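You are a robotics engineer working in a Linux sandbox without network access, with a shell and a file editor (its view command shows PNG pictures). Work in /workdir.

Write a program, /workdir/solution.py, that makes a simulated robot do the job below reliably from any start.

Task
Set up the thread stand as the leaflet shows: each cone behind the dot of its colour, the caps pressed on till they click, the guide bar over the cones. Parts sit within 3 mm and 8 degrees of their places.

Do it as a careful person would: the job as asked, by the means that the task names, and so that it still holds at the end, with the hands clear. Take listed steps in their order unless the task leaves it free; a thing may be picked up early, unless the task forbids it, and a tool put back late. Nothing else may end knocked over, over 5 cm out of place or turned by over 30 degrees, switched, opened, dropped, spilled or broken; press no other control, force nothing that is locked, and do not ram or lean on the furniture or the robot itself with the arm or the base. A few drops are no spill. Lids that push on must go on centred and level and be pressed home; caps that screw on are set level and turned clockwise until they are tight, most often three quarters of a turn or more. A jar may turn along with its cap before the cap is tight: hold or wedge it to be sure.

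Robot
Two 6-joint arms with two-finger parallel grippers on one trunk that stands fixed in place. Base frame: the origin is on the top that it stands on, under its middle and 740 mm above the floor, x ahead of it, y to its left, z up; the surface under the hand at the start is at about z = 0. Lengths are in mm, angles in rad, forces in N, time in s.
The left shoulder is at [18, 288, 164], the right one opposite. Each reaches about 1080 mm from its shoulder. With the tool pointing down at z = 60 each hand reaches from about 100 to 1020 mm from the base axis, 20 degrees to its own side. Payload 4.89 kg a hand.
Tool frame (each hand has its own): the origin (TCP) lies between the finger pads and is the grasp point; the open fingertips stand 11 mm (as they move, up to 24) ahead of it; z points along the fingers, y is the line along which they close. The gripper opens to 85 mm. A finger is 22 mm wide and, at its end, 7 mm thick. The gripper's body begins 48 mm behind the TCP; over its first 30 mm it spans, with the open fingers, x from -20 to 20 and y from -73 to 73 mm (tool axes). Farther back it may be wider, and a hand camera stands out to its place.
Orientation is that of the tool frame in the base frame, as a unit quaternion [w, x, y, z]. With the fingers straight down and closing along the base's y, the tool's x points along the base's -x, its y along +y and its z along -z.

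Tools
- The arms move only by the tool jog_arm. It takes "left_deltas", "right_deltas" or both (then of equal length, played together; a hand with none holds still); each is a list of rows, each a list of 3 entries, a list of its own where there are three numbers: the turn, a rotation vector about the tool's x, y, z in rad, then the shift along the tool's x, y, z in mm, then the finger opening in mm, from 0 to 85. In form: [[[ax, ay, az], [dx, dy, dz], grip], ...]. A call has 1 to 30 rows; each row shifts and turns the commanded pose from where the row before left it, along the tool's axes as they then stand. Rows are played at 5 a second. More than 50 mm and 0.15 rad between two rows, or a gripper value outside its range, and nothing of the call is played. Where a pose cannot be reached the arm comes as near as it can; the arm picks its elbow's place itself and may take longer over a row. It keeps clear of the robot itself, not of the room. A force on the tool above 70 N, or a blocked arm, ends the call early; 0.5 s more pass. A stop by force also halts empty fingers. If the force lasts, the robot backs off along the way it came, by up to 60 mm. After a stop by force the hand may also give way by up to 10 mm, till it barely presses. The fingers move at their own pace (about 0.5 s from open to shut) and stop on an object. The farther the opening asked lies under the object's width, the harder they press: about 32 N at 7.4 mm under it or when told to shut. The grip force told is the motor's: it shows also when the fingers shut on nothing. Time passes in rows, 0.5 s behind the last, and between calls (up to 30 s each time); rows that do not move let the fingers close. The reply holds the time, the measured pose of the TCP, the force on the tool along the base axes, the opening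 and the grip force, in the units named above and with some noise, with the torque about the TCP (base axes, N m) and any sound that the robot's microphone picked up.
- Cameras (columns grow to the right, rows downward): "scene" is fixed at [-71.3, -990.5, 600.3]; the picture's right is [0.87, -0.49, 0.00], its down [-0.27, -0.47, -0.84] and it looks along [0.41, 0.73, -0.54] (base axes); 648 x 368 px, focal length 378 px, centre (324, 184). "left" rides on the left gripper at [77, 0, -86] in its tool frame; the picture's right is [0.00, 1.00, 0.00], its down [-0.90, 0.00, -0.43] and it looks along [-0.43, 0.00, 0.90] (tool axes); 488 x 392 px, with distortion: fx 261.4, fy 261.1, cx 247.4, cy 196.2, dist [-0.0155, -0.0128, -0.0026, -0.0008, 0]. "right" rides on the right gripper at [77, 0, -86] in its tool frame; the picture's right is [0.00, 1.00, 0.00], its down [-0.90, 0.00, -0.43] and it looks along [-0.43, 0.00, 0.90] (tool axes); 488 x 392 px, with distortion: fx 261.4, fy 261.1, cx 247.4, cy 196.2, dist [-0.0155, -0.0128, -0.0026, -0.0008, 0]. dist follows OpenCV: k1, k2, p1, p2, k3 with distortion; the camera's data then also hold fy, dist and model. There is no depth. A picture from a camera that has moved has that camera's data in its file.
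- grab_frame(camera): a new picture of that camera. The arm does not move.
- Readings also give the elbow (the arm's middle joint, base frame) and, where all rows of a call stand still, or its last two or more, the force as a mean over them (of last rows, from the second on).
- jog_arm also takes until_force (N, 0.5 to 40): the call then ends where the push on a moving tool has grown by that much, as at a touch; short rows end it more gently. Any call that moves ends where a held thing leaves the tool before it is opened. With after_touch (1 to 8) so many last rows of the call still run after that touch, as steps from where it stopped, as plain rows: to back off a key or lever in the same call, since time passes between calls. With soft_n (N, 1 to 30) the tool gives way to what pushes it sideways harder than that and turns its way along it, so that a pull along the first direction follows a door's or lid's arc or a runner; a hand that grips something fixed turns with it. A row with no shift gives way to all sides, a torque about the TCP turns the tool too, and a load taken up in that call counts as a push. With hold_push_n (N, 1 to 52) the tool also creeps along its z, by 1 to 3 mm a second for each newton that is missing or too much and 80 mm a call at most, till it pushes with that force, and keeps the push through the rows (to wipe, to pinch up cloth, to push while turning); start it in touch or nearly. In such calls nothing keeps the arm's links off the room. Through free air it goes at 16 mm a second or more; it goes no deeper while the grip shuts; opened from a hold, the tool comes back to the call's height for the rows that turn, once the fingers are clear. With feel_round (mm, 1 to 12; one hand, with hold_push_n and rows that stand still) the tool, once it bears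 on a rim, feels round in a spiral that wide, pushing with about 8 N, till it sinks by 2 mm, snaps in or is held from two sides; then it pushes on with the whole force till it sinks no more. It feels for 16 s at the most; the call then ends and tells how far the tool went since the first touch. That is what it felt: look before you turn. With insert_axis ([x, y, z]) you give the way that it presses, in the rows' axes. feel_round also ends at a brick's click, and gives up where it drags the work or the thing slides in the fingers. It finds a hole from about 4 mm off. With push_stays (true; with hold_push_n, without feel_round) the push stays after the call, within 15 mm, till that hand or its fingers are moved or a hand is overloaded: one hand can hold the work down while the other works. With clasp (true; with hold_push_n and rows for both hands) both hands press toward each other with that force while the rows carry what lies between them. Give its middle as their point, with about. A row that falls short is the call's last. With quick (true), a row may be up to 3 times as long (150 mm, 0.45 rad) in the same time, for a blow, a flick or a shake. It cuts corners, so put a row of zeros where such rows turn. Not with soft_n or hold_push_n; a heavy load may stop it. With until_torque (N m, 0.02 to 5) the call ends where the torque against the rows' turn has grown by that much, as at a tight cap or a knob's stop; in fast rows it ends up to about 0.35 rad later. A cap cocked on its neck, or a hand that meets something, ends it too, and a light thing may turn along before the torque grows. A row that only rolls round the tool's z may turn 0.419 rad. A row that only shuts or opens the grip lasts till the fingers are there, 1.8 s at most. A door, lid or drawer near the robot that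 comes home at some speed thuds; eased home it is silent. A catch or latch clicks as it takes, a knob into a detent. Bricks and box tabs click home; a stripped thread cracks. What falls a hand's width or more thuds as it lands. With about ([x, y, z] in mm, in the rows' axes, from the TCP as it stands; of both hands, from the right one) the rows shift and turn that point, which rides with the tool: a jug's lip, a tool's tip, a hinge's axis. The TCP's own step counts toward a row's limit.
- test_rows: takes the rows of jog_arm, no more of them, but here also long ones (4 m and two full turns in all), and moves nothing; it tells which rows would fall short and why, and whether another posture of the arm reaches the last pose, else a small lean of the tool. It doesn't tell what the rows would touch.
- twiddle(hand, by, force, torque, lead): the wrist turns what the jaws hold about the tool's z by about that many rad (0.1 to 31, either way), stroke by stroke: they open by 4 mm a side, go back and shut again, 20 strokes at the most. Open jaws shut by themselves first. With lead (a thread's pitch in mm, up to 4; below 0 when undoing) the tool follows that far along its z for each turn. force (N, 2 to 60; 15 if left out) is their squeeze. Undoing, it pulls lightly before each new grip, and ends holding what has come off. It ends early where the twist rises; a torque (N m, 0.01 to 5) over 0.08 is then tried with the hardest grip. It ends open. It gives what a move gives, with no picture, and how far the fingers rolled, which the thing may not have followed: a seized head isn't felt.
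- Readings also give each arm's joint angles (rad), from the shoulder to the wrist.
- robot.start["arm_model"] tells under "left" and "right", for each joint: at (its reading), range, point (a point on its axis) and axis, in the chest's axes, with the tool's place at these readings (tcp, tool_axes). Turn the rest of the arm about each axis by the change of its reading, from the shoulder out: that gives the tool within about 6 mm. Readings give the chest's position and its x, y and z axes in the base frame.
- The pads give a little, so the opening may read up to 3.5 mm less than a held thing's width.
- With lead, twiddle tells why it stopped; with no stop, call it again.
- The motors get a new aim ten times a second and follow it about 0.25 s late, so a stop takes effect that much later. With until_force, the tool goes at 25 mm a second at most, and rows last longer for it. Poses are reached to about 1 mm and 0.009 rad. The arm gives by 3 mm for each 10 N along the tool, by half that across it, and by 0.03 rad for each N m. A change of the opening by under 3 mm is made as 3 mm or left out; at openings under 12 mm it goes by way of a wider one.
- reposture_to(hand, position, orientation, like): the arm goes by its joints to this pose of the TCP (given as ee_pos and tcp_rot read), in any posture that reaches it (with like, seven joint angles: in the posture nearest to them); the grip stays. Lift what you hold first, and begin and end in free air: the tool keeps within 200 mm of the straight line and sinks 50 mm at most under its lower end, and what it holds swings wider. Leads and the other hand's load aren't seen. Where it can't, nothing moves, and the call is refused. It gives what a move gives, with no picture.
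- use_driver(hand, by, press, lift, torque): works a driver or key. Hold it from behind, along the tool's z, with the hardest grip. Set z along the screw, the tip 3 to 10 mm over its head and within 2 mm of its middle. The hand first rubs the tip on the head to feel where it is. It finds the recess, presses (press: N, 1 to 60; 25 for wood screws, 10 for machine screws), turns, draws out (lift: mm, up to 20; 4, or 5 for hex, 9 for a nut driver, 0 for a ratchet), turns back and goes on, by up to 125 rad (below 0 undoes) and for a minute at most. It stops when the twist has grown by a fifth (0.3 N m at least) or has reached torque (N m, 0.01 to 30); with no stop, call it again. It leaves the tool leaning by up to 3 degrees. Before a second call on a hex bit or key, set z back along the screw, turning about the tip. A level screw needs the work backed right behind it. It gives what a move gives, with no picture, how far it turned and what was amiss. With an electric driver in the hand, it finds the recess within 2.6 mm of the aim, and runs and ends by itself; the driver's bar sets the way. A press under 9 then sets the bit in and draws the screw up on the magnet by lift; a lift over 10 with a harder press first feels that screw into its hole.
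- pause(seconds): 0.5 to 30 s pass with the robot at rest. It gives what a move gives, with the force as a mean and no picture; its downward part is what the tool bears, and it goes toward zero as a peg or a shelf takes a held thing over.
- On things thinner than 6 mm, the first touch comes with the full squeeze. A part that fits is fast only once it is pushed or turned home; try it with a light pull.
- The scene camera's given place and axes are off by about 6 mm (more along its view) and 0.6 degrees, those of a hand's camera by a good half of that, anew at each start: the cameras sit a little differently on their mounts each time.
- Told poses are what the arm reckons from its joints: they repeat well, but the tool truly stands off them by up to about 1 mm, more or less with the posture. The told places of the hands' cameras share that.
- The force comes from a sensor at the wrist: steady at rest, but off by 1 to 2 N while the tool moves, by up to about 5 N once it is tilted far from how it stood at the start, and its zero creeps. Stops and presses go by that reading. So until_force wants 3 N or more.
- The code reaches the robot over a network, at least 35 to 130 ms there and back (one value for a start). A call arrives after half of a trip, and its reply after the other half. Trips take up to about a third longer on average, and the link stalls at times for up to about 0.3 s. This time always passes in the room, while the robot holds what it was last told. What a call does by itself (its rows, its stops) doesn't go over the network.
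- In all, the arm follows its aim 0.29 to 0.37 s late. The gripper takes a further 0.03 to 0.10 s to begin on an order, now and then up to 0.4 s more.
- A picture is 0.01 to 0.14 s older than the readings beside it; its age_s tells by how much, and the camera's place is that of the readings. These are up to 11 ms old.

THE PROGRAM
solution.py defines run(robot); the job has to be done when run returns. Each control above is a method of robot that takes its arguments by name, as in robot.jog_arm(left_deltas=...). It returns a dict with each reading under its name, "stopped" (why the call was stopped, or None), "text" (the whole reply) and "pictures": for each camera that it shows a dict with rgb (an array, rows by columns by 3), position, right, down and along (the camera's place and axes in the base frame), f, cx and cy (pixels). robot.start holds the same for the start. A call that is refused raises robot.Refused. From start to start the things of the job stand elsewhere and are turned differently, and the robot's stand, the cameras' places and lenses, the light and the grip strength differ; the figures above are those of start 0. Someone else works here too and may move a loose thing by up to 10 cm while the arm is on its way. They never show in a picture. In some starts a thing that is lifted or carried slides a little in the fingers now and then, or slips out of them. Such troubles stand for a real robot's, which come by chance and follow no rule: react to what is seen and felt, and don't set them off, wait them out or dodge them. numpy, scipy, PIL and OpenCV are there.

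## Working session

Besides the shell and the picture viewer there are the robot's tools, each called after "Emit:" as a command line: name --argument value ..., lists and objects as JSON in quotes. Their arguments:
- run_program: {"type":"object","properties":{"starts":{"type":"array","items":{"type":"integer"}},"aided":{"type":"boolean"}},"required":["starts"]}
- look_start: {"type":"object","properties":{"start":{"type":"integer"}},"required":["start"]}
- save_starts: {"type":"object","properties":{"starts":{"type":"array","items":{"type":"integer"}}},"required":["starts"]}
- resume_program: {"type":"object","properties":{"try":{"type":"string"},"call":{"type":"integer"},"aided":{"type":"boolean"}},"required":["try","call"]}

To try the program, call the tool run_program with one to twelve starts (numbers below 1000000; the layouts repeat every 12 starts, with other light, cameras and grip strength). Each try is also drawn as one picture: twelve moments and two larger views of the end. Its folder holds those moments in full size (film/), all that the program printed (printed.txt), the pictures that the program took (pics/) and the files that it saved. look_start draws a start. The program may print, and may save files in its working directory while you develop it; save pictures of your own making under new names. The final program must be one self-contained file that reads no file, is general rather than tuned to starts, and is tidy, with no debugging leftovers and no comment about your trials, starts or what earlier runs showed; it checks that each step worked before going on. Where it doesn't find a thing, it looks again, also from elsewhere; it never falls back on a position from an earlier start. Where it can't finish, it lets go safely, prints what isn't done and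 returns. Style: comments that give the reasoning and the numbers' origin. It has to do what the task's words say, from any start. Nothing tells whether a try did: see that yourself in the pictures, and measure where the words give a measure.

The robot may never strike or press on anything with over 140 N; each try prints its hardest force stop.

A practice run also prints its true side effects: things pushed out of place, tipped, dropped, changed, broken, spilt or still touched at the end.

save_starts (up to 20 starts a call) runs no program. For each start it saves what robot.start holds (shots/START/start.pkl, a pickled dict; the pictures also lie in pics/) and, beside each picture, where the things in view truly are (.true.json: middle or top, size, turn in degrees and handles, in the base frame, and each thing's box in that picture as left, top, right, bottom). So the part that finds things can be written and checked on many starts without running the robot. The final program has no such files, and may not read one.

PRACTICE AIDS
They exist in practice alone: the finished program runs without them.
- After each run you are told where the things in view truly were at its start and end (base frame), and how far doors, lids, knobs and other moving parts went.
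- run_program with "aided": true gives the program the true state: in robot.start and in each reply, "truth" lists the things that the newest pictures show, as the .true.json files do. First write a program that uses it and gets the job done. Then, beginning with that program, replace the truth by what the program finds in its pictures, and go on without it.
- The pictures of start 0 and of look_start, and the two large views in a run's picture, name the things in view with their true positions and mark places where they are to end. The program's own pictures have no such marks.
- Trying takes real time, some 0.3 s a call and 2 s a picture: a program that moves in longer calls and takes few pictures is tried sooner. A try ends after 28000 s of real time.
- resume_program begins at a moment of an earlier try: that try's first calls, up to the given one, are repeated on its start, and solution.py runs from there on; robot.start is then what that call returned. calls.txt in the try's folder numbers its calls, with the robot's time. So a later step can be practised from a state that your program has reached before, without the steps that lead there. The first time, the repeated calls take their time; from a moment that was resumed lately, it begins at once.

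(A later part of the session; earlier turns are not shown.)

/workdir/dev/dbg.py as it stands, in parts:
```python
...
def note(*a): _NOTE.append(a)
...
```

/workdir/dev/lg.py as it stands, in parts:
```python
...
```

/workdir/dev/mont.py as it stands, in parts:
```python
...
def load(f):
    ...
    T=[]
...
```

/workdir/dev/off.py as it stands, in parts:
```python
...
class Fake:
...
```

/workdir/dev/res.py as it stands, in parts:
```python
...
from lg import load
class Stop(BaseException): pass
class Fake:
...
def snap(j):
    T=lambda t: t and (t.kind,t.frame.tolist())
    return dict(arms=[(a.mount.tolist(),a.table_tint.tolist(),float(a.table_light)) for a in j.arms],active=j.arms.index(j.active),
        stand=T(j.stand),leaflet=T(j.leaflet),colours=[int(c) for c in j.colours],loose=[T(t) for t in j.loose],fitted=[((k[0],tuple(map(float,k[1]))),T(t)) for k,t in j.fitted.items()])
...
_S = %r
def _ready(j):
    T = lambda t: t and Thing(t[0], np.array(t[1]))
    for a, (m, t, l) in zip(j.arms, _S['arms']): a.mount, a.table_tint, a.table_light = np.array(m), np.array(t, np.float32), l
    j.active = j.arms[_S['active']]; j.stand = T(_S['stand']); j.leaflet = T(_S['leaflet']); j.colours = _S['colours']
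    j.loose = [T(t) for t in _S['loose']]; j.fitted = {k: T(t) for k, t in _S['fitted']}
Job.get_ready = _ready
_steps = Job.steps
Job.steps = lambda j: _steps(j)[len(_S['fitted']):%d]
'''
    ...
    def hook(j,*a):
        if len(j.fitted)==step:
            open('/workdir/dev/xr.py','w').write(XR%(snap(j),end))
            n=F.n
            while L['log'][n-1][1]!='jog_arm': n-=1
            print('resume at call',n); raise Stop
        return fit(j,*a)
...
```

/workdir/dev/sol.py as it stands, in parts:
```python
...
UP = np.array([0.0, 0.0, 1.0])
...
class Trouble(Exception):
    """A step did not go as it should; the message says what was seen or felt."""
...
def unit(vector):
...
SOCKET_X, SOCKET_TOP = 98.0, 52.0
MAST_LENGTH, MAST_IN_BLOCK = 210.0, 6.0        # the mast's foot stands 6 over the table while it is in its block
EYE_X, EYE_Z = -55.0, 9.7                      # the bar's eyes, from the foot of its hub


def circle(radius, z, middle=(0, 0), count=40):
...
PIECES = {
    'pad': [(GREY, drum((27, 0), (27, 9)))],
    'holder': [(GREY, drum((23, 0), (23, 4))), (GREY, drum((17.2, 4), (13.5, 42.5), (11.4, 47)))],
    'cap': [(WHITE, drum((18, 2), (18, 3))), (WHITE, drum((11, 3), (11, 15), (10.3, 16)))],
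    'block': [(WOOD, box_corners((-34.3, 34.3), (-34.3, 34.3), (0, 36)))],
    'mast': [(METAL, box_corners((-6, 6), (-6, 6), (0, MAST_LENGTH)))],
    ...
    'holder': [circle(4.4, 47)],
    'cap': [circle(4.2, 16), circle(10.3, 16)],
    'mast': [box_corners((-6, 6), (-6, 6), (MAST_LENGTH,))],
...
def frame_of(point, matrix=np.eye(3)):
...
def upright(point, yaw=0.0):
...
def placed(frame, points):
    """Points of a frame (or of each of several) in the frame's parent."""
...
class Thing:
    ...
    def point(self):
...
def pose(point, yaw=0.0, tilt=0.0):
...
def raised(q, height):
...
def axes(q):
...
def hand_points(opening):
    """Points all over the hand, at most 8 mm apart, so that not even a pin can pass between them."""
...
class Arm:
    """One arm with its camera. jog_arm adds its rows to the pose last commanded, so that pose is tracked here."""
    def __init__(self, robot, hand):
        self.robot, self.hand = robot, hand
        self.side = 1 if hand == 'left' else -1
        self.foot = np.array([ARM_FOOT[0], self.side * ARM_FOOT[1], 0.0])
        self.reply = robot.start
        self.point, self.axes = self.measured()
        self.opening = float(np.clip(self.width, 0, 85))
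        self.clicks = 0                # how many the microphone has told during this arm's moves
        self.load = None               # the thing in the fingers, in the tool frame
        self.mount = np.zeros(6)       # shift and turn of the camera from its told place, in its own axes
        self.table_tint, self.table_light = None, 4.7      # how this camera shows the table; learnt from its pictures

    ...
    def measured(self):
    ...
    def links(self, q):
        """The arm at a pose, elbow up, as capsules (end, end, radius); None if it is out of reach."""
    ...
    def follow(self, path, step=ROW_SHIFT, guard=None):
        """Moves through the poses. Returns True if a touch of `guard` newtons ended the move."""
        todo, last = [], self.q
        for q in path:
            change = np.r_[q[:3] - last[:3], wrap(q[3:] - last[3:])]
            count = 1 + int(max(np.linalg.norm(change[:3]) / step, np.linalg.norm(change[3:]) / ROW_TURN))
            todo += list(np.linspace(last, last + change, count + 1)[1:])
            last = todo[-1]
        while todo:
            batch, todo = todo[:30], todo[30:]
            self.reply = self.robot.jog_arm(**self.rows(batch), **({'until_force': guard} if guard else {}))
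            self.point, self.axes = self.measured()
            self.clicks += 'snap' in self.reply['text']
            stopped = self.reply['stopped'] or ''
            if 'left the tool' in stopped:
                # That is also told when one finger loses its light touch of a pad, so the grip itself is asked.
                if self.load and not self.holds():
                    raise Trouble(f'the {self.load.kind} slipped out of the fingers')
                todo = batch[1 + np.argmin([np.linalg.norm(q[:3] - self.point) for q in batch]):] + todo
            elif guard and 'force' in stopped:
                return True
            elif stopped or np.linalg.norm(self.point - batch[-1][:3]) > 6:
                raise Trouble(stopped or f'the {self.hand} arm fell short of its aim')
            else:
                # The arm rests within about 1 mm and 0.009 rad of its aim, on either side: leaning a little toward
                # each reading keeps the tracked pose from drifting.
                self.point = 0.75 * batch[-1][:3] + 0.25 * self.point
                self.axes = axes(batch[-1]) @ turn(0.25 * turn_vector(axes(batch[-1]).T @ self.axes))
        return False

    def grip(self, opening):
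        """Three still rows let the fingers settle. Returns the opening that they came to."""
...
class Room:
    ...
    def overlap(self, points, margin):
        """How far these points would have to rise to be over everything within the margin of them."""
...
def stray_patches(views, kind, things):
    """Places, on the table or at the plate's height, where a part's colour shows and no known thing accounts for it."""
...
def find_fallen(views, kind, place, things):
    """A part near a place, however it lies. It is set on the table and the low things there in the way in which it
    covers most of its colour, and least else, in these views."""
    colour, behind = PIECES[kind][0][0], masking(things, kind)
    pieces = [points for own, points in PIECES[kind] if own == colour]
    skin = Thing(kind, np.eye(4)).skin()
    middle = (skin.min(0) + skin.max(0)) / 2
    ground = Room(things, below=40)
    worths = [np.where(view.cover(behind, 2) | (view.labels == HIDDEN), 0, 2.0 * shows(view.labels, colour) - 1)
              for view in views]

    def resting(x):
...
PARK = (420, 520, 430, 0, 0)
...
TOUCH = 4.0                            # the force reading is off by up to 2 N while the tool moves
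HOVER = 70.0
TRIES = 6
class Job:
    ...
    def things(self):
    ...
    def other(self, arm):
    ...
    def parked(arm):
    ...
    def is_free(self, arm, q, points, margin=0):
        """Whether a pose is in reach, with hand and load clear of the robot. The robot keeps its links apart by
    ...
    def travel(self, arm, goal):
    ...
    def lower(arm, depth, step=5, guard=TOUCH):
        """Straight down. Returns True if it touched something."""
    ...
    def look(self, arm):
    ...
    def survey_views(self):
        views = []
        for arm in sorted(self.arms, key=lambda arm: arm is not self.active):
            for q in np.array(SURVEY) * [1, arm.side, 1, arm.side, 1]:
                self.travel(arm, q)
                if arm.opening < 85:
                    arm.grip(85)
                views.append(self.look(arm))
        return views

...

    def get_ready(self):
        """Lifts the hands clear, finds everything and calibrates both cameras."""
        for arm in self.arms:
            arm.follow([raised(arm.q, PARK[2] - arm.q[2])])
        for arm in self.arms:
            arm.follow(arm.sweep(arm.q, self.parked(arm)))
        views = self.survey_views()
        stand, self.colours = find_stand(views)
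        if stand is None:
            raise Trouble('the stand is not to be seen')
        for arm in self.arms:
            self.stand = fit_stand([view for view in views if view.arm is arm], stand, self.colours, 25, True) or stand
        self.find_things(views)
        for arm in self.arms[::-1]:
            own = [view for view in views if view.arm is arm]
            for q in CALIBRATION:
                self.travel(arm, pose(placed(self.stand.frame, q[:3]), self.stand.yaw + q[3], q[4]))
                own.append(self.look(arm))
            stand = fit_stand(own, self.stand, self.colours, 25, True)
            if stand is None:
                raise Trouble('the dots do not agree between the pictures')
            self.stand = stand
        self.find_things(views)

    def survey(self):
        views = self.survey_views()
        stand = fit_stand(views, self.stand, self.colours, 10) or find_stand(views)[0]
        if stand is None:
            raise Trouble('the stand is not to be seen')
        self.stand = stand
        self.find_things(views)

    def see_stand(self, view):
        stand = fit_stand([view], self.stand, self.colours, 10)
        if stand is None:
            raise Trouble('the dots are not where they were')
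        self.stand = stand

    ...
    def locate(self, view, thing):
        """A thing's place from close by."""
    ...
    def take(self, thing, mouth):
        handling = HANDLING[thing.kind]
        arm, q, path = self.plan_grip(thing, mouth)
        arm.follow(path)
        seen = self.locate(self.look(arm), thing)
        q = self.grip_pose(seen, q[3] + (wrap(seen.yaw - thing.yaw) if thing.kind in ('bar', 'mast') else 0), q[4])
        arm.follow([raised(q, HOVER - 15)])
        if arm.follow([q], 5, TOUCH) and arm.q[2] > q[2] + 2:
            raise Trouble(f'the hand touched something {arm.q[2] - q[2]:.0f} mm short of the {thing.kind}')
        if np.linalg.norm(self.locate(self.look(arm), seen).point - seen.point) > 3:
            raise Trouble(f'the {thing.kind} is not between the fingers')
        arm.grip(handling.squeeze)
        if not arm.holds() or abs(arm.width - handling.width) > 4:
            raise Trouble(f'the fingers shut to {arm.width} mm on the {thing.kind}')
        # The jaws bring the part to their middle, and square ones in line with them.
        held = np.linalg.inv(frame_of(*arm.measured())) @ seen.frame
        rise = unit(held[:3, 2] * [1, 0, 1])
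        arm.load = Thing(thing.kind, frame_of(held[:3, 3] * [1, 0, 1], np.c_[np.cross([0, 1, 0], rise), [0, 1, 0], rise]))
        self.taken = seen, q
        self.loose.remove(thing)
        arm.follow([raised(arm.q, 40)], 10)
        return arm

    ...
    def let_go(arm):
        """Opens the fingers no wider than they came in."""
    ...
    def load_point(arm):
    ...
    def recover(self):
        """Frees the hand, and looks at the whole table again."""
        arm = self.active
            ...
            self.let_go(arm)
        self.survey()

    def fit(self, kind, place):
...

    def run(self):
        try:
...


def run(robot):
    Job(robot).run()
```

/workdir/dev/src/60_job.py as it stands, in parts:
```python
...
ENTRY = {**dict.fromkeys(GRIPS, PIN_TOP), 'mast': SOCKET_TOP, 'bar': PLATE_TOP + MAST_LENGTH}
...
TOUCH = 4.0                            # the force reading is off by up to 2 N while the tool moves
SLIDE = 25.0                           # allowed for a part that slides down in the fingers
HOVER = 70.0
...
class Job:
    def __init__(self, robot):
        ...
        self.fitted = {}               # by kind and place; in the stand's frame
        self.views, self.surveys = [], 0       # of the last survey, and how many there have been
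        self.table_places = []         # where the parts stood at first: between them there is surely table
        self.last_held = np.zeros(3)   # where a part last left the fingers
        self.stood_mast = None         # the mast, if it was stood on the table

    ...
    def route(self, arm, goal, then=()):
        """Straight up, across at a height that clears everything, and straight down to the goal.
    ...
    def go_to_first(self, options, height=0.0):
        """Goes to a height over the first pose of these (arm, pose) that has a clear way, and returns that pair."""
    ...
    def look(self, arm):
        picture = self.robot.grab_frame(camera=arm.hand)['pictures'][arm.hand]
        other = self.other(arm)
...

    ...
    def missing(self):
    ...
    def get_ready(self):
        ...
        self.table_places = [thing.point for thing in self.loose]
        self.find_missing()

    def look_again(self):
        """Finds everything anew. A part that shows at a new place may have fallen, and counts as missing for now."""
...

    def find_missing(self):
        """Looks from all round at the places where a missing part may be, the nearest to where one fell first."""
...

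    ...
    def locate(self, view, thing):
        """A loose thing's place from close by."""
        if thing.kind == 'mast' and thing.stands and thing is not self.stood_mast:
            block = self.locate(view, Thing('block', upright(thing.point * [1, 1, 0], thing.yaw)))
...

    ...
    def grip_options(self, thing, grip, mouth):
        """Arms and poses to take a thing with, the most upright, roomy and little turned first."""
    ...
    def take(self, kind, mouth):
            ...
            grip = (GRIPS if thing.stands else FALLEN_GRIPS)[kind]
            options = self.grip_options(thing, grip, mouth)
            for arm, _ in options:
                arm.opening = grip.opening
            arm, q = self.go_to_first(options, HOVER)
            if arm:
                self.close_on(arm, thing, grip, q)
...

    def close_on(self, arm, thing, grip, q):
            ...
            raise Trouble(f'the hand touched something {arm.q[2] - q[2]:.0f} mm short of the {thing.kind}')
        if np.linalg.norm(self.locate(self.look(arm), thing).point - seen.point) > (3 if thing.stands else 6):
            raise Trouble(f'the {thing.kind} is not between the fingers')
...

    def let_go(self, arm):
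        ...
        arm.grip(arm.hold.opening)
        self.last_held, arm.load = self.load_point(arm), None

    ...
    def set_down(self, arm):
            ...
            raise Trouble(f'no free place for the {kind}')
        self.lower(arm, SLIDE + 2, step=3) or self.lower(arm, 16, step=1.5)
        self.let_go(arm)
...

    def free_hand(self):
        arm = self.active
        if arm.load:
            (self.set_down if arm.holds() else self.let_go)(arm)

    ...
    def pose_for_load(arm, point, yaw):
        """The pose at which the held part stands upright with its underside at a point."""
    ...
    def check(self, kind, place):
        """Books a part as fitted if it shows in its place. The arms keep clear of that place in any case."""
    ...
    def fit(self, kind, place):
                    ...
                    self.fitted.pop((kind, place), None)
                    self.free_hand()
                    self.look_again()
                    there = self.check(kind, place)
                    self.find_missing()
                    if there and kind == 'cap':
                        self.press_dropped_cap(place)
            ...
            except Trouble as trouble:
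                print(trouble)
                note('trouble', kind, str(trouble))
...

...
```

```bash
cd /workdir; cat > dev/ed.py <<'E'
def sub(f,a,b,n=1):
    import glob
    p=glob.glob('/workdir/dev/src/'+f+'*')[0]; s=open(p).read(); assert s.count(a)>=1,(f,a); open(p,'w').write(s.replace(a,b,n))
def between(f,a,z,b):
    import glob
    p=glob.glob('/workdir/dev/src/'+f+'*')[0]; s=open(p).read(); i=s.index(a); j=s.index(z,i+1) if z else len(s); open(p,'w').write(s[:i]+b+s[j:])
E
cd dev; python3 - <<'E'
from ed import *
sub('05','''MAST_LENGTH, MAST_IN_BLOCK = 210.0, 6.0        # the mast's foot stands 6 over the table while it is in its block
''','''MAST_LENGTH, MAST_IN_BLOCK = 210.0, 6.0        # the mast's foot stands 6 over the table while it is in its block
BLOCK_TOP, CAP_HEIGHT = 36.0, 16.0
''')
sub('05','(-34.3, 34.3), (0, 36)','(-34.3, 34.3), (0, BLOCK_TOP)')
sub('05','(10.3, 16)))]','(10.3, CAP_HEIGHT)))]')
sub('05','[circle(4.2, 16), circle(10.3, 16)]','[circle(4.2, CAP_HEIGHT), circle(10.3, CAP_HEIGHT)]')
sub('10','''        self.load = None               # the thing in the fingers, in the tool frame
''','''        self.load = self.hold = None   # the thing in the fingers, in the tool frame, and how it is gripped
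''')
sub('60','''        self.views, self.surveys = [], 0       # of the last survey, and how many there have been
''','''        self.views = []                # of the last survey
''')
sub('60',"self.last_held = np.zeros(3)   # where a part last left the fingers","self.last_held = None          # where a part last left the fingers")
between('60','    def survey(self):','        for arm in sorted','''    def survey(self, repeat):
        """Looks at the whole table; if that is a repeat, from a little elsewhere each time."""
        shift = np.array([35 * np.cos(2.4 * repeat), 35 * np.sin(2.4 * repeat), 0, 0.15 * (-1) ** repeat, 0]) * bool(repeat)
        self.views = []
''')
sub('60','def get_ready(self):','def get_ready(self, repeat):')
sub('60','''        self.survey()
        stand, self.colours''','''        self.survey(repeat)
        stand, self.colours''')
sub('60','def look_again(self):','def look_again(self, repeat):')
sub('60','self.survey()','self.survey(repeat)')
sub('60','''        self.find_missing()

''','''        self.find_missing(self.missing())

''')
between('60','    def find_missing(self):','    def see_stand','''    def look_round(self, place):
        room, points, views = Room(self.things()), hand_points(85), []
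        for yaw, tilt in ALL_ROUND:
            q = pose((*place, 15), yaw, tilt)
            q[:3] -= axes(q) @ IN_VIEW
            q[2] += max(0, 25 + room.overlap(placed(frame_of(q[:3], axes(q)), points), 15))
            arms = sorted(self.arms, key=lambda arm: np.linalg.norm(arm.foot - q[:3]) - 250 * (arm is self.active))
            arm, _ = self.go_to_first([(arm, q) for arm in arms if self.is_free(arm, q, points)])
            if arm:
                views.append(self.look(arm))
        return views

    def find_missing(self, wanted):
        """Looks from all round at the places where missing parts may be, the nearest to where one fell first."""
        for kind, count in wanted.items():
            places = stray_patches(self.views, kind, self.things())
            if self.last_held is not None:
                places = sorted(places, key=lambda place: np.linalg.norm(place - self.last_held))[:3] + [self.last_held]
            note('strays', kind, np.array(places))
            while count and places:
                place = places.pop(0)
                thing = find_fallen(self.look_round(place), kind, place, self.things())
                note('fallen', kind, thing.frame, thing.pitch, thing.match)
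                if thing.match > 0.4 and not (kind == 'mast' and thing.stands):
                    self.loose = [other for other in self.loose if not other.kind == kind == 'mast'] + [thing]
                    count -= 1

''')
sub('60',"thing.stands and thing is not self.stood_mast:","thing.stands and thing.point[2] > MAST_IN_BLOCK / 2:")
sub('60','''            options = self.grip_options(thing, grip, mouth)
            for arm, _ in options:
                arm.opening = grip.opening
            arm, q = self.go_to_first(options, HOVER)
''','''            for arm in self.arms:
                arm.opening = grip.opening
            arm, q = self.go_to_first(self.grip_options(thing, grip, mouth), HOVER)
''')
sub('60',"self.locate(self.look(arm), thing).point - seen.point","self.locate(self.look(arm), seen).point - seen.point")
sub('60','''        rise = unit(held[:3, 2] * [1, 0, 1])
        arm.load = Thing(thing.kind, frame_of(held[:3, 3] * [1, 0, 1], np.c_[np.cross([0, 1, 0], rise), [0, 1, 0], rise]))
''','''        across, rise = [0, np.copysign(1, held[1, 1]), 0], unit(held[:3, 2] * [1, 0, 1])
        arm.load = Thing(thing.kind, frame_of(held[:3, 3] * [1, 0, 1], np.c_[np.cross(across, rise), across, rise]))
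''')
sub('60',"self.last_held, arm.load = self.load_point(arm), None","self.last_held, arm.load = self.load_point(arm)[:2], None")
between('60','        self.lower(arm, SLIDE + 2, step=3) or','    def free_hand','''        if not self.lower(arm, SLIDE + 2, step=3):
            self.lower(arm, 16, step=1.5)
        thing = Thing(kind, frame_of(*arm.measured()) @ arm.load.frame)
        self.let_go(arm)
        self.loose.append(thing)
        if kind == 'mast' and stands:
            self.stood_mast = Thing(kind, upright(thing.point * [1, 1, 0], thing.yaw))

''')
sub('60','''                    self.look_again()
                    there = self.check(kind, place)
                    self.find_missing()
''','''                    self.look_again(attempt // 3)
                    there = self.check(kind, place)
                    self.find_missing(self.missing() | Counter(mast=kind == 'mast' and not there))
''')
between('60','    def run(self):','def run(robot)','''    def clear_hands(self):
        """Sets down what is held, if need be right where it is, and takes the hand away."""
        arm = self.active or self.arms[0]
        try:
            self.free_hand(arm)
            self.travel(arm, self.parked(arm))
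        except Trouble:
            if arm.load:
                self.lower(arm, arm.q[2])
                self.let_go(arm)
            arm.follow([raised(arm.q, PARK[2] - arm.q[2])], guard=2 * TOUCH)

    def run(self):
        for attempt in range(TRIES // 2):
            try:
                self.get_ready(attempt)
                break
            except Trouble as trouble:
                print(f'Looking again: {trouble}.')
        else:
            print('Not done: nothing is fitted, as the stand could not be measured.')
            return
        steps = self.steps()
        try:
            for kind, place in steps:
                if kind == 'bar':
                    place = tuple(placed(self.fitted['mast', place].frame, MAST_LENGTH * UP)[:2])
                self.fit(kind, place)
            print('The thread stand is set up.')
        except (Trouble, self.robot.Refused) as trouble:
            print(f'Not done: {trouble}. Still to fit:', ', '.join(kind for kind, _ in steps[len(self.fitted):]))
        try:
            self.clear_hands()
        except (Trouble, self.robot.Refused) as trouble:
            print(f'The hand could not be taken away: {trouble}.')


''')
sub('60','''    def free_hand(self):
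        arm = self.active
''','''    def free_hand(self, arm):
''')
sub('60','self.free_hand()','self.free_hand(self.active)')
sub('60',"print(trouble)","print(f'Trying again: {trouble}.')")
sub('55','''    colour, behind = PIECES''','''    colour, behind = PIECES''')
s=open('res.py').read()
s=s.replace("def _ready(j):","def _ready(j, *a):").replace("Job.get_ready = _ready","    j.table_places = [np.array(p) for p in _S['places']]\nJob.get_ready = _ready")
s=s.replace("Job.steps = lambda j: _steps(j)[len(_S['fitted']):%d]","_fit = Job.fit\nclass _End(BaseException): pass\ndef _fit2(j, kind, place):\n    if len(j.fitted) >= %d: raise Trouble('end of test')\n    if (kind, place) not in j.fitted: _fit(j, kind, place)\nJob.fit = _fit2").replace("_steps = Job.steps\n","")
s=s.replace("    return dict(arms=","    return dict(places=FIRST,arms=").replace("        if len(j.fitted)==step:","        if not FIRST: FIRST.extend(t.point.tolist() for t in j.loose)\n        if len(j.fitted)==step:").replace("class Stop","FIRST=[]\nclass Stop")
open('res.py','w').write(s)
E
cd ..; dev/build.sh; python3 -m pyflakes dev/sol.py 2>&1 | grep -v note; python3 dev/res.py 018_start42 16
```

```text
python3.13: No module named pyflakes
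pad: the pad slipped out of the fingers
pad: the pad slipped out of the fingers
red: the red stops 5.6 mm over its seat
yellow: the yellow slipped out of the fingers
resume at call 1132
```

```bash
cd /workdir; dev/build.sh dev/xr.py; python3 -c "import solution"
```

```text
(no output)
```

Emit:
resume_program --try "018_start42" --call 1132 --aided true

```text
start 42: the program ran to its end; ended at 946 s after 49 calls; force stops 0; side effects: none; picture: runs/019_start42/film.png
truly, at the start (base frame, mm): thread stand base middle [330.0, -50.0, 74.0], turned -90.0 degrees; cone holder middle [210.0, -323.0, 24.0], turned 38.0 degrees; yellow thread cone middle [493.0, -356.0, 53.0], turned -93.0 degrees; felt pad middle [493.0, 270.0, 5.0], turned -90.0 degrees; cone holder middle [439.0, -78.0, 24.0], turned -1.0 degrees; green thread cone middle [474.0, 65.0, 53.0], turned 0.0 degrees; felt pad middle [128.0, 210.0, 5.0], turned 166.0 degrees; cone holder middle [120.0, -255.0, 24.0], turned 85.0 degrees; red thread cone middle [390.0, -315.0, 53.0], turned -105.0 degrees; felt pad middle [193.0, 332.0, 5.0], turned 30.0 degrees; cone holder middle [218.0, -469.0, 24.0], turned 24.0 degrees; blue thread cone middle [367.0, 276.0, 53.0], turned -96.0 degrees; square mast middle [370.0, -471.0, 111.0], turned -101.0 degrees; thread guide bar middle [160.0, -34.0, 13.0], turned -91.0 degrees; spool cap middle [286.0, 271.0, 8.0], turned -107.0 degrees; spool cap middle [288.0, -358.0, 8.0], turned -106.0 degrees
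truly, at the end (base frame, mm): thread stand base middle [330.0, -50.0, 74.0], turned -90.0 degrees; yellow thread cone middle [322.0, 78.0, 83.0], turned -95.0 degrees; felt pad middle [321.0, -93.0, 22.0], turned -111.0 degrees; cone holder middle [322.0, -178.0, 50.0], turned -15.0 degrees; green thread cone middle [322.0, -8.0, 83.0], turned -30.0 degrees; felt pad middle [322.0, -178.0, 22.0], turned 165.0 degrees; red thread cone middle [322.0, -92.0, 83.0], turned -105.0 degrees; felt pad middle [321.0, -7.0, 22.0], turned 25.0 degrees; blue thread cone middle [323.0, -177.0, 83.0], turned -96.0 degrees; square mast middle [375.0, -50.0, 123.0], turned -90.0 degrees; thread guide bar middle [346.0, -51.0, 220.0], turned -90.0 degrees; spool cap middle [322.0, 78.0, 145.0], turned -109.0 degrees; spool cap middle [322.0, -92.0, 145.0], turned -113.0 degrees; spool cap middle [322.0, -7.0, 145.0], turned -46.0 degrees; spool cap middle [322.0, -177.0, 145.0], turned 25.0 degrees; mast holder middle [370.0, -471.0, 18.0], turned -101.0 degrees
The thread stand is set up.
cpu 2
```

```bash
cd /workdir; python3 dev/tr.py 019_start42 | cut -c1-170 | head -40
```

```text
6   # locate block [370.9 -471.0 0.0 lean 0.0 0.0] 0.88
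6   # hole mast 0.85
9   # locate block [370.9 -470.9 0.0 lean 0.0 0.0] 0.89
9   # hole mast 0.87
15   # load mast [378.3 -49.8 81.8 lean -0.7 -0.1] [-0.107, -0.3, 0.186, -0.009] 0.55
20   # load mast [376.7 -50.3 45.2 lean -0.1 0.3] [-1.037, 0.149, -0.238, 0.003] 0.78
20 t911 r 5 g 0.0 [375.6 -49.1 226.6] w 11.9 gf 43.6 F [1.2 0.6 0.5] stopped in row 3 (right hand): the force on the tool changed by as muc
21   # seat mast 24.01 0
25   # hole mast 0.93
28   # locate bar [185.2 -34.8 0.0 lean 0.0 0.0] 0.96
31   # locate bar [185.3 -34.7 -0.1 lean 0.0 0.0] 0.90
37   # load bar [377.1 -50.5 258.2 lean -0.1 0.0] [0.365, -0.321, -0.42, -0.004] 0.91
42   # load bar [377.2 -50.5 221.6 lean -0.3 0.0] [0.259, -0.197, -0.036, -0.005] 0.91
43 t938 r 11 g 0.0 [376.6 -49.9 239.4] w 24.1 gf 43.4 F [-0.6  0.5  1. ] stopped in row 7 (right hand): the force on the tool changed by as muc
44   # seat bar 1.28 0
48   # check bar [372.2 -49.9 208.1 lean -4.0 -0.0] 0.71
```

```bash
cd /workdir; sed -i 's/^SLIDE = 25.0 /SLIDE = 30.0 /' dev/src/60_job.py; cat > dev/xd.py <<'E'

# test: let each part go once on its way, to practise the recovery
_enter = Job.enter; _done = set(); _rng = np.random.default_rng(SEED)
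def _enter2(j, arm, place):
    kind = arm.load.kind
    if (kind, place) in _done: return _enter(j, arm, place)
    _done.add((kind, place)); mode = MODES[(len(_done) - 1) % len(MODES)]
    a = _rng.uniform(0, 6.28); r = _rng.uniform(4, 14) if mode == 'h' else 0
    q = j.pose_for_load(arm, placed(j.stand.frame, (place[0] + r * np.cos(a), place[1] + r * np.sin(a), ENTRY[kind] + 35)), j.stand.yaw)
    if mode == 'h':
        j.travel(arm, q); arm.grip(arm.hold.opening)
    else:
        path = j.route(arm, q); arm.follow(path[:1])
        rows = arm.rows(path[1:-1][:30]); R = rows[arm.hand + '_deltas']; k = int(len(R) * _rng.uniform(0.15, 0.85))
        del R[k + 2:]
        for row in R[k:]: row[2] = arm.hold.opening
        arm.reply = j.robot.jog_arm(**rows); arm.point, arm.axes = arm.measured(); arm.opening = arm.hold.opening
    arm.grip(arm.opening); j.robot.pause(seconds=2)
    raise Trouble(f'dropped {mode}')
Job.enter = _enter2
E
cat > dev/fv.py <<'E'
# fv.py RUN : what the search for fallen parts found, against the truth
from lg import *
NAME={'pad':'felt pad','holder':'cone holder','cap':'spool cap','mast':'square mast','bar':'thread guide bar',**{c:c+' thread cone' for c in('red','green','blue','yellow')}}
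MID={'pad':4.5,'holder':23.5,'cap':8,'mast':105,'bar':13}
for run in sys.argv[1:]:
    L=load(run); T={}; print('==',run)
    for n,k,kw,r,notes in L['log']:
        for t in notes:
            if t[0]=='trouble': print(n,'T',t[2][:70])
            if t[0]=='peck': print(n,'peck',t[1],t[2],np.round(t[3],1))
            if t[0]=='pressed': print(n,'pressed',round(t[2],1))
            if t[0]=='strays':
                odd=[(np.int_(u['centre']).tolist(),u['tilt']) for u in T.values() if u['name']==NAME[t[1]] and (u['tilt']>8)]
                print(n,'strays',t[1],np.int_(t[2]).tolist(),*odd)
            if t[0]=='fallen':
                c=t[2][:3,3]+t[2][:3,2]*MID.get(t[1],52.5)-(t[2][:3,0]*25.5 if t[1]=='bar' else 0)
                U=[u for u in T.values() if u['name']==NAME[t[1]]]; u=min(U,key=lambda u:np.linalg.norm(c-u['centre'])) if U else None
                print(n,' found',np.int_(c).tolist(),f'pitch {np.degrees(t[3]):.0f} m {t[4]:.2f}',u and f"| err {np.round(c-u['centre']).astype(int).tolist()} tilt {u['tilt']}")
        if k=='grab_frame':
            for u in r.get('truth',[]):
                for key in [key for key in T if T[key]['name']==u['name'] and (np.linalg.norm(np.subtract(T[key]['centre'],u['centre']))<15 or T[key]['n']<n-60)]: del T[key]
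                T[len(T),n,u['name'],tuple(u['centre'])]=dict(u,n=n)
        if k=='jog_arm' and r['stopped'] and 'force on the tool changed' not in r['stopped'] and 'left the tool' not in r['stopped']: print(n,r['stopped'][:90])
E
python3 dev/res.py 018_start44 4 8; echo "SEED=1; MODES='hthh'" > dev/xs.py; dev/build.sh dev/xr.py dev/xs.py dev/xd.py
```

```text
resume at call 182
```

Emit:
resume_program --try "018_start44" --call 182 --aided true

```text
start 44: the program ran to its end; ended at 711 s after 367 calls; force stops 0; side effects: ts holder2 is still touched; picture: runs/020_start44/film.png
truly, at the start (base frame, mm): thread stand base middle [380.0, -100.0, 74.0], turned -90.0 degrees; felt pad middle [174.0, 373.0, 5.0], turned 126.0 degrees; cone holder middle [246.0, -408.0, 24.0], turned 139.0 degrees; yellow thread cone middle [462.0, -423.0, 53.0], turned -81.0 degrees; felt pad middle [500.0, -32.0, 5.0], turned -152.0 degrees; cone holder middle [410.0, -617.0, 24.0], turned -1.0 degrees; green thread cone middle [495.0, 110.0, 53.0], turned -102.0 degrees; felt pad middle [117.0, -12.0, 5.0], turned -18.0 degrees; cone holder middle [112.0, -174.0, 24.0], turned -90.0 degrees; red thread cone middle [403.0, -327.0, 53.0], turned -93.0 degrees; cone holder middle [566.0, -271.0, 24.0], turned 172.0 degrees; blue thread cone middle [498.0, 231.0, 53.0], turned -106.0 degrees; square mast middle [369.0, -535.0, 111.0], turned -90.0 degrees; thread guide bar middle [249.0, -16.0, 13.0], turned -87.0 degrees; spool cap middle [259.0, -298.0, 8.0], turned 165.0 degrees; spool cap middle [342.0, 139.0, 8.0], turned 19.0 degrees
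truly, at the end (base frame, mm): thread stand base middle [380.0, -100.0, 74.0], turned -90.0 degrees; felt pad middle [371.0, 28.0, 23.0], turned 140.0 degrees; cone holder middle [372.0, -227.0, 51.0], turned 144.0 degrees; yellow thread cone middle [462.0, -423.0, 53.0], turned -81.0 degrees; felt pad middle [372.0, -227.0, 23.0], turned 177.0 degrees; cone holder middle [410.0, -617.0, 24.0], turned -1.0 degrees; green thread cone middle [495.0, 110.0, 53.0], turned -102.0 degrees; felt pad middle [372.0, -142.0, 23.0], turned -34.0 degrees; cone holder middle [256.0, 256.0, 44.0], turned -11.0 degrees; red thread cone middle [403.0, -327.0, 53.0], turned -93.0 degrees; felt pad middle [372.0, -57.0, 23.0], turned -15.0 degrees; cone holder middle [186.0, -236.0, 17.0], turned -7.0 degrees; blue thread cone middle [498.0, 231.0, 53.0], turned -106.0 degrees; square mast middle [369.0, -535.0, 111.0], turned -90.0 degrees; thread guide bar middle [244.0, -14.0, 13.0], turned -88.0 degrees; spool cap middle [405.0, 189.0, 8.0], turned -59.0 degrees
Trying again: dropped h.
Trying again: dropped t.
Trying again: the holder had fallen and is stood up first.
Trying again: the holder had fallen and is stood up first.
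Trying again: stopped in row 5 (right hand): the arm was blocked (forearm on something outside); the commanded pose is now the measured one.
Trying again: stopped in row 6 (right hand): the arm was blocked (forearm on something outside); the commanded pose is now the measured one.
Trying again: stopped in row 6 (right hand): the arm was blocked (forearm on something outside); the commanded pose is now the measured one.
Trying again: stopped in row 6 (right hand): the arm was blocked (forearm on something outside); the commanded pose is now the measured one.
Trying again: stopped in row 6 (right hand): the arm was blocked (forearm on something outside); the commanded pose is now the measured one.
Trying again: stopped in row 6 (right hand): the arm was blocked (forearm on something outside); the commanded pose is now the measured one.
Trying again: stopped in row 6 (right hand): the arm was blocked (forearm on something outside); the commanded pose is now the measured one.
Not done: the holder could not be fitted. Still to fit: holder, holder, holder, blue, red, green, yellow, cap, cap, cap, cap, mast, bar
The hand could not be taken away: stopped in row 6 (right hand): the arm was blocked (forearm on something outside); the commanded pose is now the measured one.
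cpu 43
```

```bash
cd /workdir; python3 dev/fv.py 020_start44 | head -16;  python3 dev/tr.py 020_start44 240 345 -v | grep -v pic | cut -c1-130 | tail -32
```

```text
== 020_start44
17 T dropped h
58 strays holder [[300, -244], [408, -533], [678, -203], [357, -227]] ([293, -244, 23], 129)
73  found [300, -247, 41] pitch -0 m 0.35 | err [8, -3, 19] tilt 129
85  found [389, -542, 65] pitch 72 m 0.02 | err [-20, 75, 41] tilt 0
94  found [692, -177, 28] pitch 78 m 0.28 | err [399, 67, 5] tilt 129
106  found [311, -241, 31] pitch 63 m 0.25 | err [18, 2, 9] tilt 129
152 T dropped t
192 strays holder [[300, -245], [256, -55], [444, -14], [370, -141]] ([257, -60, 18], 103) ([293, -244, 23], 129)
206  found [292, -243, 23] pitch 128 m 0.81 | err [-1, 0, 1] tilt 129
218  found [256, -58, 18] pitch 104 m 0.73 | err [0, 1, 0] tilt 103
245 T the holder had fallen and is stood up first
293 strays holder [[188, -239], [256, -55], [407, -534], [185, -248]] ([293, -244, 23], 129) ([257, -60, 18], 103) ([186, -236, 17], 103)
304  found [185, -235, 17] pitch 103 m 0.81 | err [0, 0, 1] tilt 103
316  found [256, -59, 18] pitch 105 m 0.70 | err [0, 1, 1] tilt 103
325 T the holder had fallen and is stood up first
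305 t610 r 13 g 85.0 [191.9 -55.  204.9] w 84.8 gf 0.0 F [ 0.   0.  -0.6] 
308 t613 r 13 g 85.0 [ 245.5 -118.1  204.4] w 84.8 gf 0.0 F [0.1 0.8 0.2] 
311 t618 r 16 g 85.0 [389.8 -54.9 164.5] w 84.8 gf 0.1 F [-0.3 -0.3 -1.2] 
314 t622 r 16 g 85.0 [246.1   7.8 205.2] w 84.8 gf 0.2 F [-0.6  0.3 -1.2] 
316   # fallen holder [275.2 -46.1 24.7 lean -45.6 -31.6] 1.83 0.70
317 t630 r 21 g 58 [246.1 -65.1 104.1] w 57.9 gf 0.1 F [1.1 1.2 0.7] 
319   # locate holder [274.2 -46.1 24.7 lean -44.4 -33.2] 0.75
319 t631 r 1 g 58 [246.5 -65.4  88.1] w 57.9 gf 0.1 F [0.9 0.9 1. ] 
320 t634 r 11 g 58 [247.1 -65.3  33.4] w 57.9 gf 0.0 F [1.1 1.2 1.1] 
322   # locate holder [277.7 -44.2 24.2 lean -45.0 -32.5] 0.59
322 t636 r 3 g 0.0 [246.6 -65.5  32.8] w 30.7 gf 23.0 F [1.1 0.7 1. ] 
323 t637 r 3 g 0.0 [246.6 -65.5  32.9] w 30.7 gf 22.7 F [1.1 0.9 0.9] 
324 t639 r 5 g 0.0 [246.8 -65.3  72.4] w 30.7 gf 22.8 F [ 0.8  1.3 -0.3] 
325   # trouble holder the holder had fallen and is stood up first
325 t640 r 3 g 0.0 [246.9 -65.3  72.2] w 30.7 gf 22.5 F [ 0.9  1.4 -0.1] 
329 t646 r 24 g 0.0 [255.4 238.7  72.4] w 30.7 gf 23.0 F [2.1 0.6 1.5] 
330 t649 r 11 g 0.0 [255.4 238.3  40.3] w 30.7 gf 22.6 F [2.1 0.9 1.1] 
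331 t651 r 11 g 0.0 [255.2 238.9  52.3] w 30.7 gf 22.8 F [1.8 0.5 0. ] stopped in row 5 (right hand): the arm was blocked (forearm
332   # trouble holder stopped in row 5 (right hand): the arm was blocked (forearm on something outside); the commanded pose is no
332 t653 r 3 g 0.0 [255.2 238.9  52.4] w 30.7 gf 22.6 F [1.8 0.6 0.2] 
334 t654 r 3 g 0.0 [256.2 238.6  71.6] w 30.7 gf 23.5 F [1.5 1.5 0.5] 
335 t657 r 11 g 0.0 [257.  238.3  39.6] w 30.7 gf 23.3 F [1.1 1.2 1.6] 
336 t659 r 11 g 0.0 [257.1 238.7  51.7] w 30.7 gf 22.7 F [1.8 0.9 0.8] stopped in row 6 (right hand): the arm was blocked (forearm
337   # trouble holder stopped in row 6 (right hand): the arm was blocked (forearm on something outside); the commanded pose is no
337 t661 r 3 g 0.0 [257.1 238.7  51.8] w 30.7 gf 23.0 F [2.  1.  0.7] 
339 t662 r 3 g 0.0 [256.2 239.2  71.8] w 30.7 gf 23.1 F [2.  1.  0.7] 
340 t665 r 11 g 0.0 [256.1 238.6  39.8] w 30.7 gf 23.1 F [1.8 0.9 1.4] 
341 t668 r 11 g 0.0 [256.  238.9  51.3] w 30.7 gf 22.6 F [1.7 1.3 0.6] stopped in row 6 (right hand): the arm was blocked (forearm
342   # trouble holder stopped in row 6 (right hand): the arm was blocked (forearm on something outside); the commanded pose is no
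342 t669 r 3 g 0.0 [256.  238.9  51.4] w 30.7 gf 22.7 F [1.7 1.2 0.6] 
344 t670 r 3 g 0.0 [256.2 239.2  72.5] w 30.7 gf 23.0 F [1.3 0.7 0.3] 
345 t673 r 11 g 0.0 [256.4 238.3  39.7] w 30.7 gf 22.8 F [1.6 0.8 1.3] 
```

View /workdir/runs/020_start44/film.png

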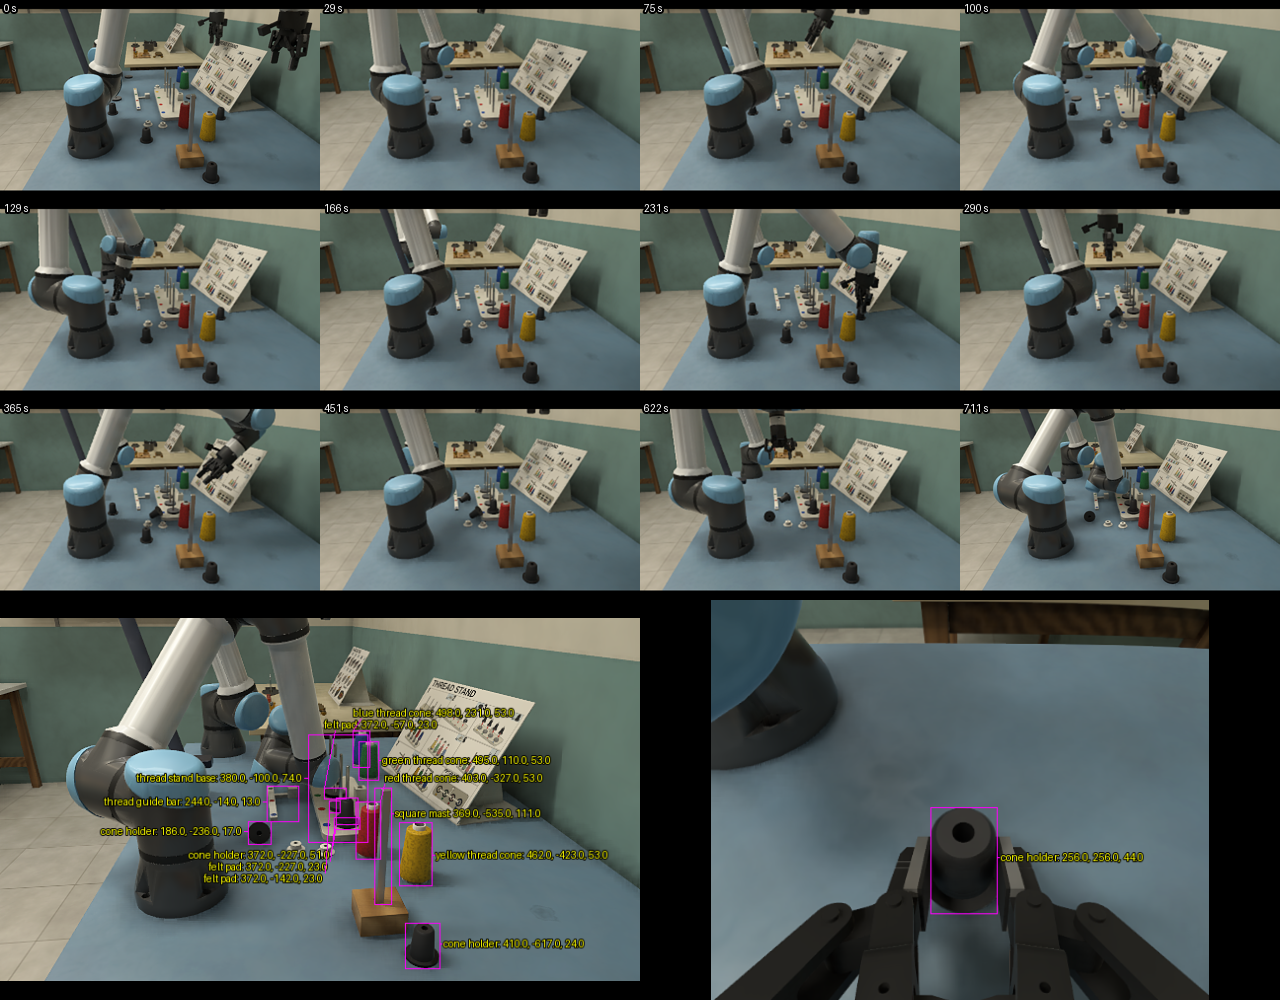

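```bash
cd /workdir/dev; cat > t10.py <<'E'
from off import *
from scipy.spatial.transform import Rotation as R
L=load('020_start44')
for n,k,kw,r,_ in L['log']:
    if n in (330,331):
        a=S.Arm(Fake(r),'right'); print(a.q, r['right_elbow'], r['right_joint angles'])
        for s,e,rad in a.links(a.q): print(s.round(),e.round(),rad)
        print(r['text'][-300:])
M=L['start']['arm_model']['right']; print(M.keys() if isinstance(M,dict) else M)
r=L['log'][329][3]; J=M['joints'] if 'joints' in M else None
pts=[np.array(j['point'],float) for j in J]+[np.array(M['tcp'],float)]; ax=[np.array(j['axis'],float) for j in J]
for i,j in enumerate(J):
    Rm=R.from_rotvec(ax[i]*(r['right_joint angles'][i]-j['at'])).as_matrix()
    for m in range(i+1,len(pts)): pts[m]=pts[i]+Rm@(pts[m]-pts[i])
    for m in range(i+1,len(ax)): ax[m]=Rm@ax[m]
for p,x in zip(pts,ax+[0]): print((p+[0,0,164]).round(),x)
E
python3 t10.py; cd ..; python3 dev/lg.py 020_start44 4 0.75 62-72 196-217
```

```text
[255.4  238.3   40.3   -1.57   1.02] [245.1, -181.9, 464.0] [0.887, 0.787, 0.0, 2.068, 3.758, 0.998, 2.742]
[  60. -420.    0.] [  60. -420.  164.] 76
[  60. -420.  164.] [ -63. -320.  164.] 62
[ -47. -333.  164.] [ 143. -100.  464.] 55
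[ 250. -187.  464.] [133. -91. 464.] 58
[ 250. -187.  464.] [ 320. -101.   88.] 42
[ 332. -110.   88.] [217. -16.  88.] 42
[217. -16.  88.] [256.  32. 167.] 42
[256.  15. 177.] [256. 132. 105.] 42
: 30.7
right_gripper_force: 22.6
right_joint angles: [0.887, 0.787, 0.0, 2.068, 3.758, 0.998, 2.742]
right_elbow: [245.1, -181.9, 464.0]
right joints allow a turn about the tool's z of: [0.175, -5.76]
chest position: [-0.0, -0.0, 164.2]
chest axes: [[1.0, 0.0, 0.0], [0.0, 1.0, 0.0], [0.0, 0.0, 1.0]]
[255.2  238.9   52.3   -1.57   1.03] [238.9, -188.9, 471.9] [0.887, 0.759, 0.0, 2.073, 3.74, 1.0, 2.742]
[  60. -420.    0.] [  60. -420.  164.] 76
[  60. -420.  164.] [ -63. -320.  164.] 62
[ -47. -333.  164.] [ 138. -106.  472.] 55
[ 245. -193.  472.] [127. -97. 472.] 58
[ 245. -193.  472.] [ 320. -100.   99.] 42
[ 332. -110.   99.] [216. -16.  99.] 42
[216. -16.  99.] [255.  32. 178.] 42
[255.  15. 188.] [255. 132. 117.] 42
p to 78 N
chest position: [-0.0, -0.0, 164.2]
chest axes: [[1.0, 0.0, 0.0], [0.0, 1.0, 0.0], [0.0, 0.0, 1.0]]
hardest press of base, trunk or arm so far: 77 N
stops so far: 1
stopped in row 5 (right hand): the arm was blocked (forearm on something outside); the commanded pose is now the measured one
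dict_keys(['at', 'range', 'point', 'axis', 'slides', 'tcp', 'tool_axes'])Traceback (most recent call last):
  File "/workdir/dev/t10.py", line 11, in <module>
    pts=[np.array(j['point'],float) for j in J]+[np.array(M['tcp'],float)]; ax=[np.array(j['axis'],float) for j in J]
                                             ^
TypeError: 'NoneType' object is not iterable
```

View /workdir/dev/a.png

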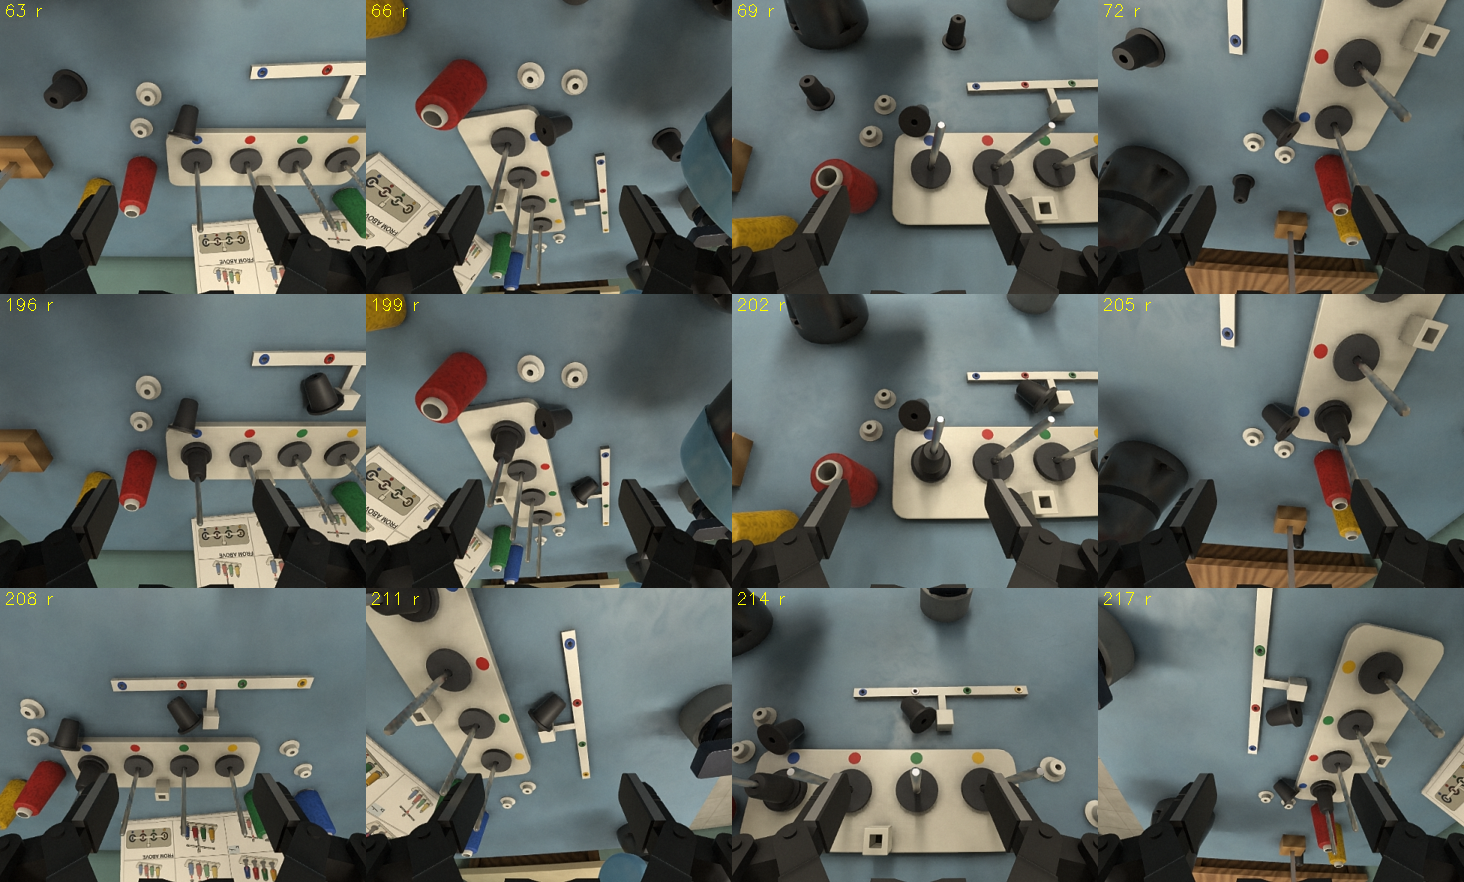

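```bash
cd /workdir/dev; cat > t10.py <<'E'
from off import *
from scipy.spatial.transform import Rotation as R
L=load('020_start44')
M=L['start']['arm_model']['right']
r=L['log'][329][3]; print(L['log'][330][3]['text'][:700])
pts=[np.array(p,float) for p in M['point']]+[np.array(M['tcp'],float)]; ax=[np.array(a,float) for a in M['axis']]
for i in range(len(ax)):
    Rm=R.from_rotvec(ax[i]*(r['right_joint angles'][i]-M['at'][i])).as_matrix()
    for m in range(i+1,len(pts)): pts[m]=pts[i]+Rm@(pts[m]-pts[i])
    for m in range(i+1,len(ax)): ax[m]=Rm@ax[m]
for p,x in zip(pts,ax+[0]): print((p+[0,0,164]).round(),x)
E
python3 t10.py; ls ../runs/020_start44/film; python3 -c "
import cv2
a=cv2.imread('/workdir/runs/020_start44/film/11_711s.png'); print(a.shape); h,w=a.shape[:2]
cv2.imwrite('/workdir/dev/a.png',cv2.resize(a[int(h*.15):int(h*.8),int(w*.25):int(w*.65)],None,fx=3.5,fy=3.5,interpolation=cv2.INTER_CUBIC))"
```

```text
t: 651.3
left_ee_pos: [419.6, 520.2, 428.9]
left_tcp_rot: [0.002, 0.001, 1.0, 0.002]
left_contact_force: [1.0, 0.4, -0.4]
left_moment: [-0.04, 0.12, 0.01]
left_width: 85.1
left_gripper_force: 0.0
left_joint angles: [-0.639, -0.314, 0.0, 1.62, 1.311, 1.571, -0.641]
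left_elbow: [-41.1, 335.9, 567.9]
right_ee_pos: [255.2, 238.9, 52.3]
right_tcp_rot: [-0.347, 0.616, 0.616, 0.347]
right_contact_force: [1.8, 0.5, 0.0]
right_moment: [-0.09, 0.09, 0.23]
right_width: 30.7
right_gripper_force: 22.8
right_joint angles: [0.887, 0.759, 0.0, 2.073, 3.74, 1.0, 2.742]
right_elbow: [238.9, -188.9, 471.9]
right joints allow a turn about the tool's z of: [0.175, -5.76]
the right forearm leant on something, up 
[  60. -420.  164.] [0. 0. 1.]
[ -47. -333.  164.] [-0.78  0.63  0.  ]
[ -47. -333.  164.] [0. 0. 0.]
[ 245. -182.  464.] [-0.78  0.63  0.  ]
[315. -96.  88.] [ 0.78 -0.63  0.  ]
[216. -16.  88.] [-0.39 -0.48 -0.79]
[255. 117. 115.] [-0.    0.85 -0.52]
[255. 239.  41.] 0
00_0s.png
01_29s.png
02_75s.png
03_100s.png
04_129s.png
05_166s.png
06_231s.png
07_290s.png
08_365s.png
09_451s.png
10_622s.png
11_711s.png
(400, 640, 3)
```

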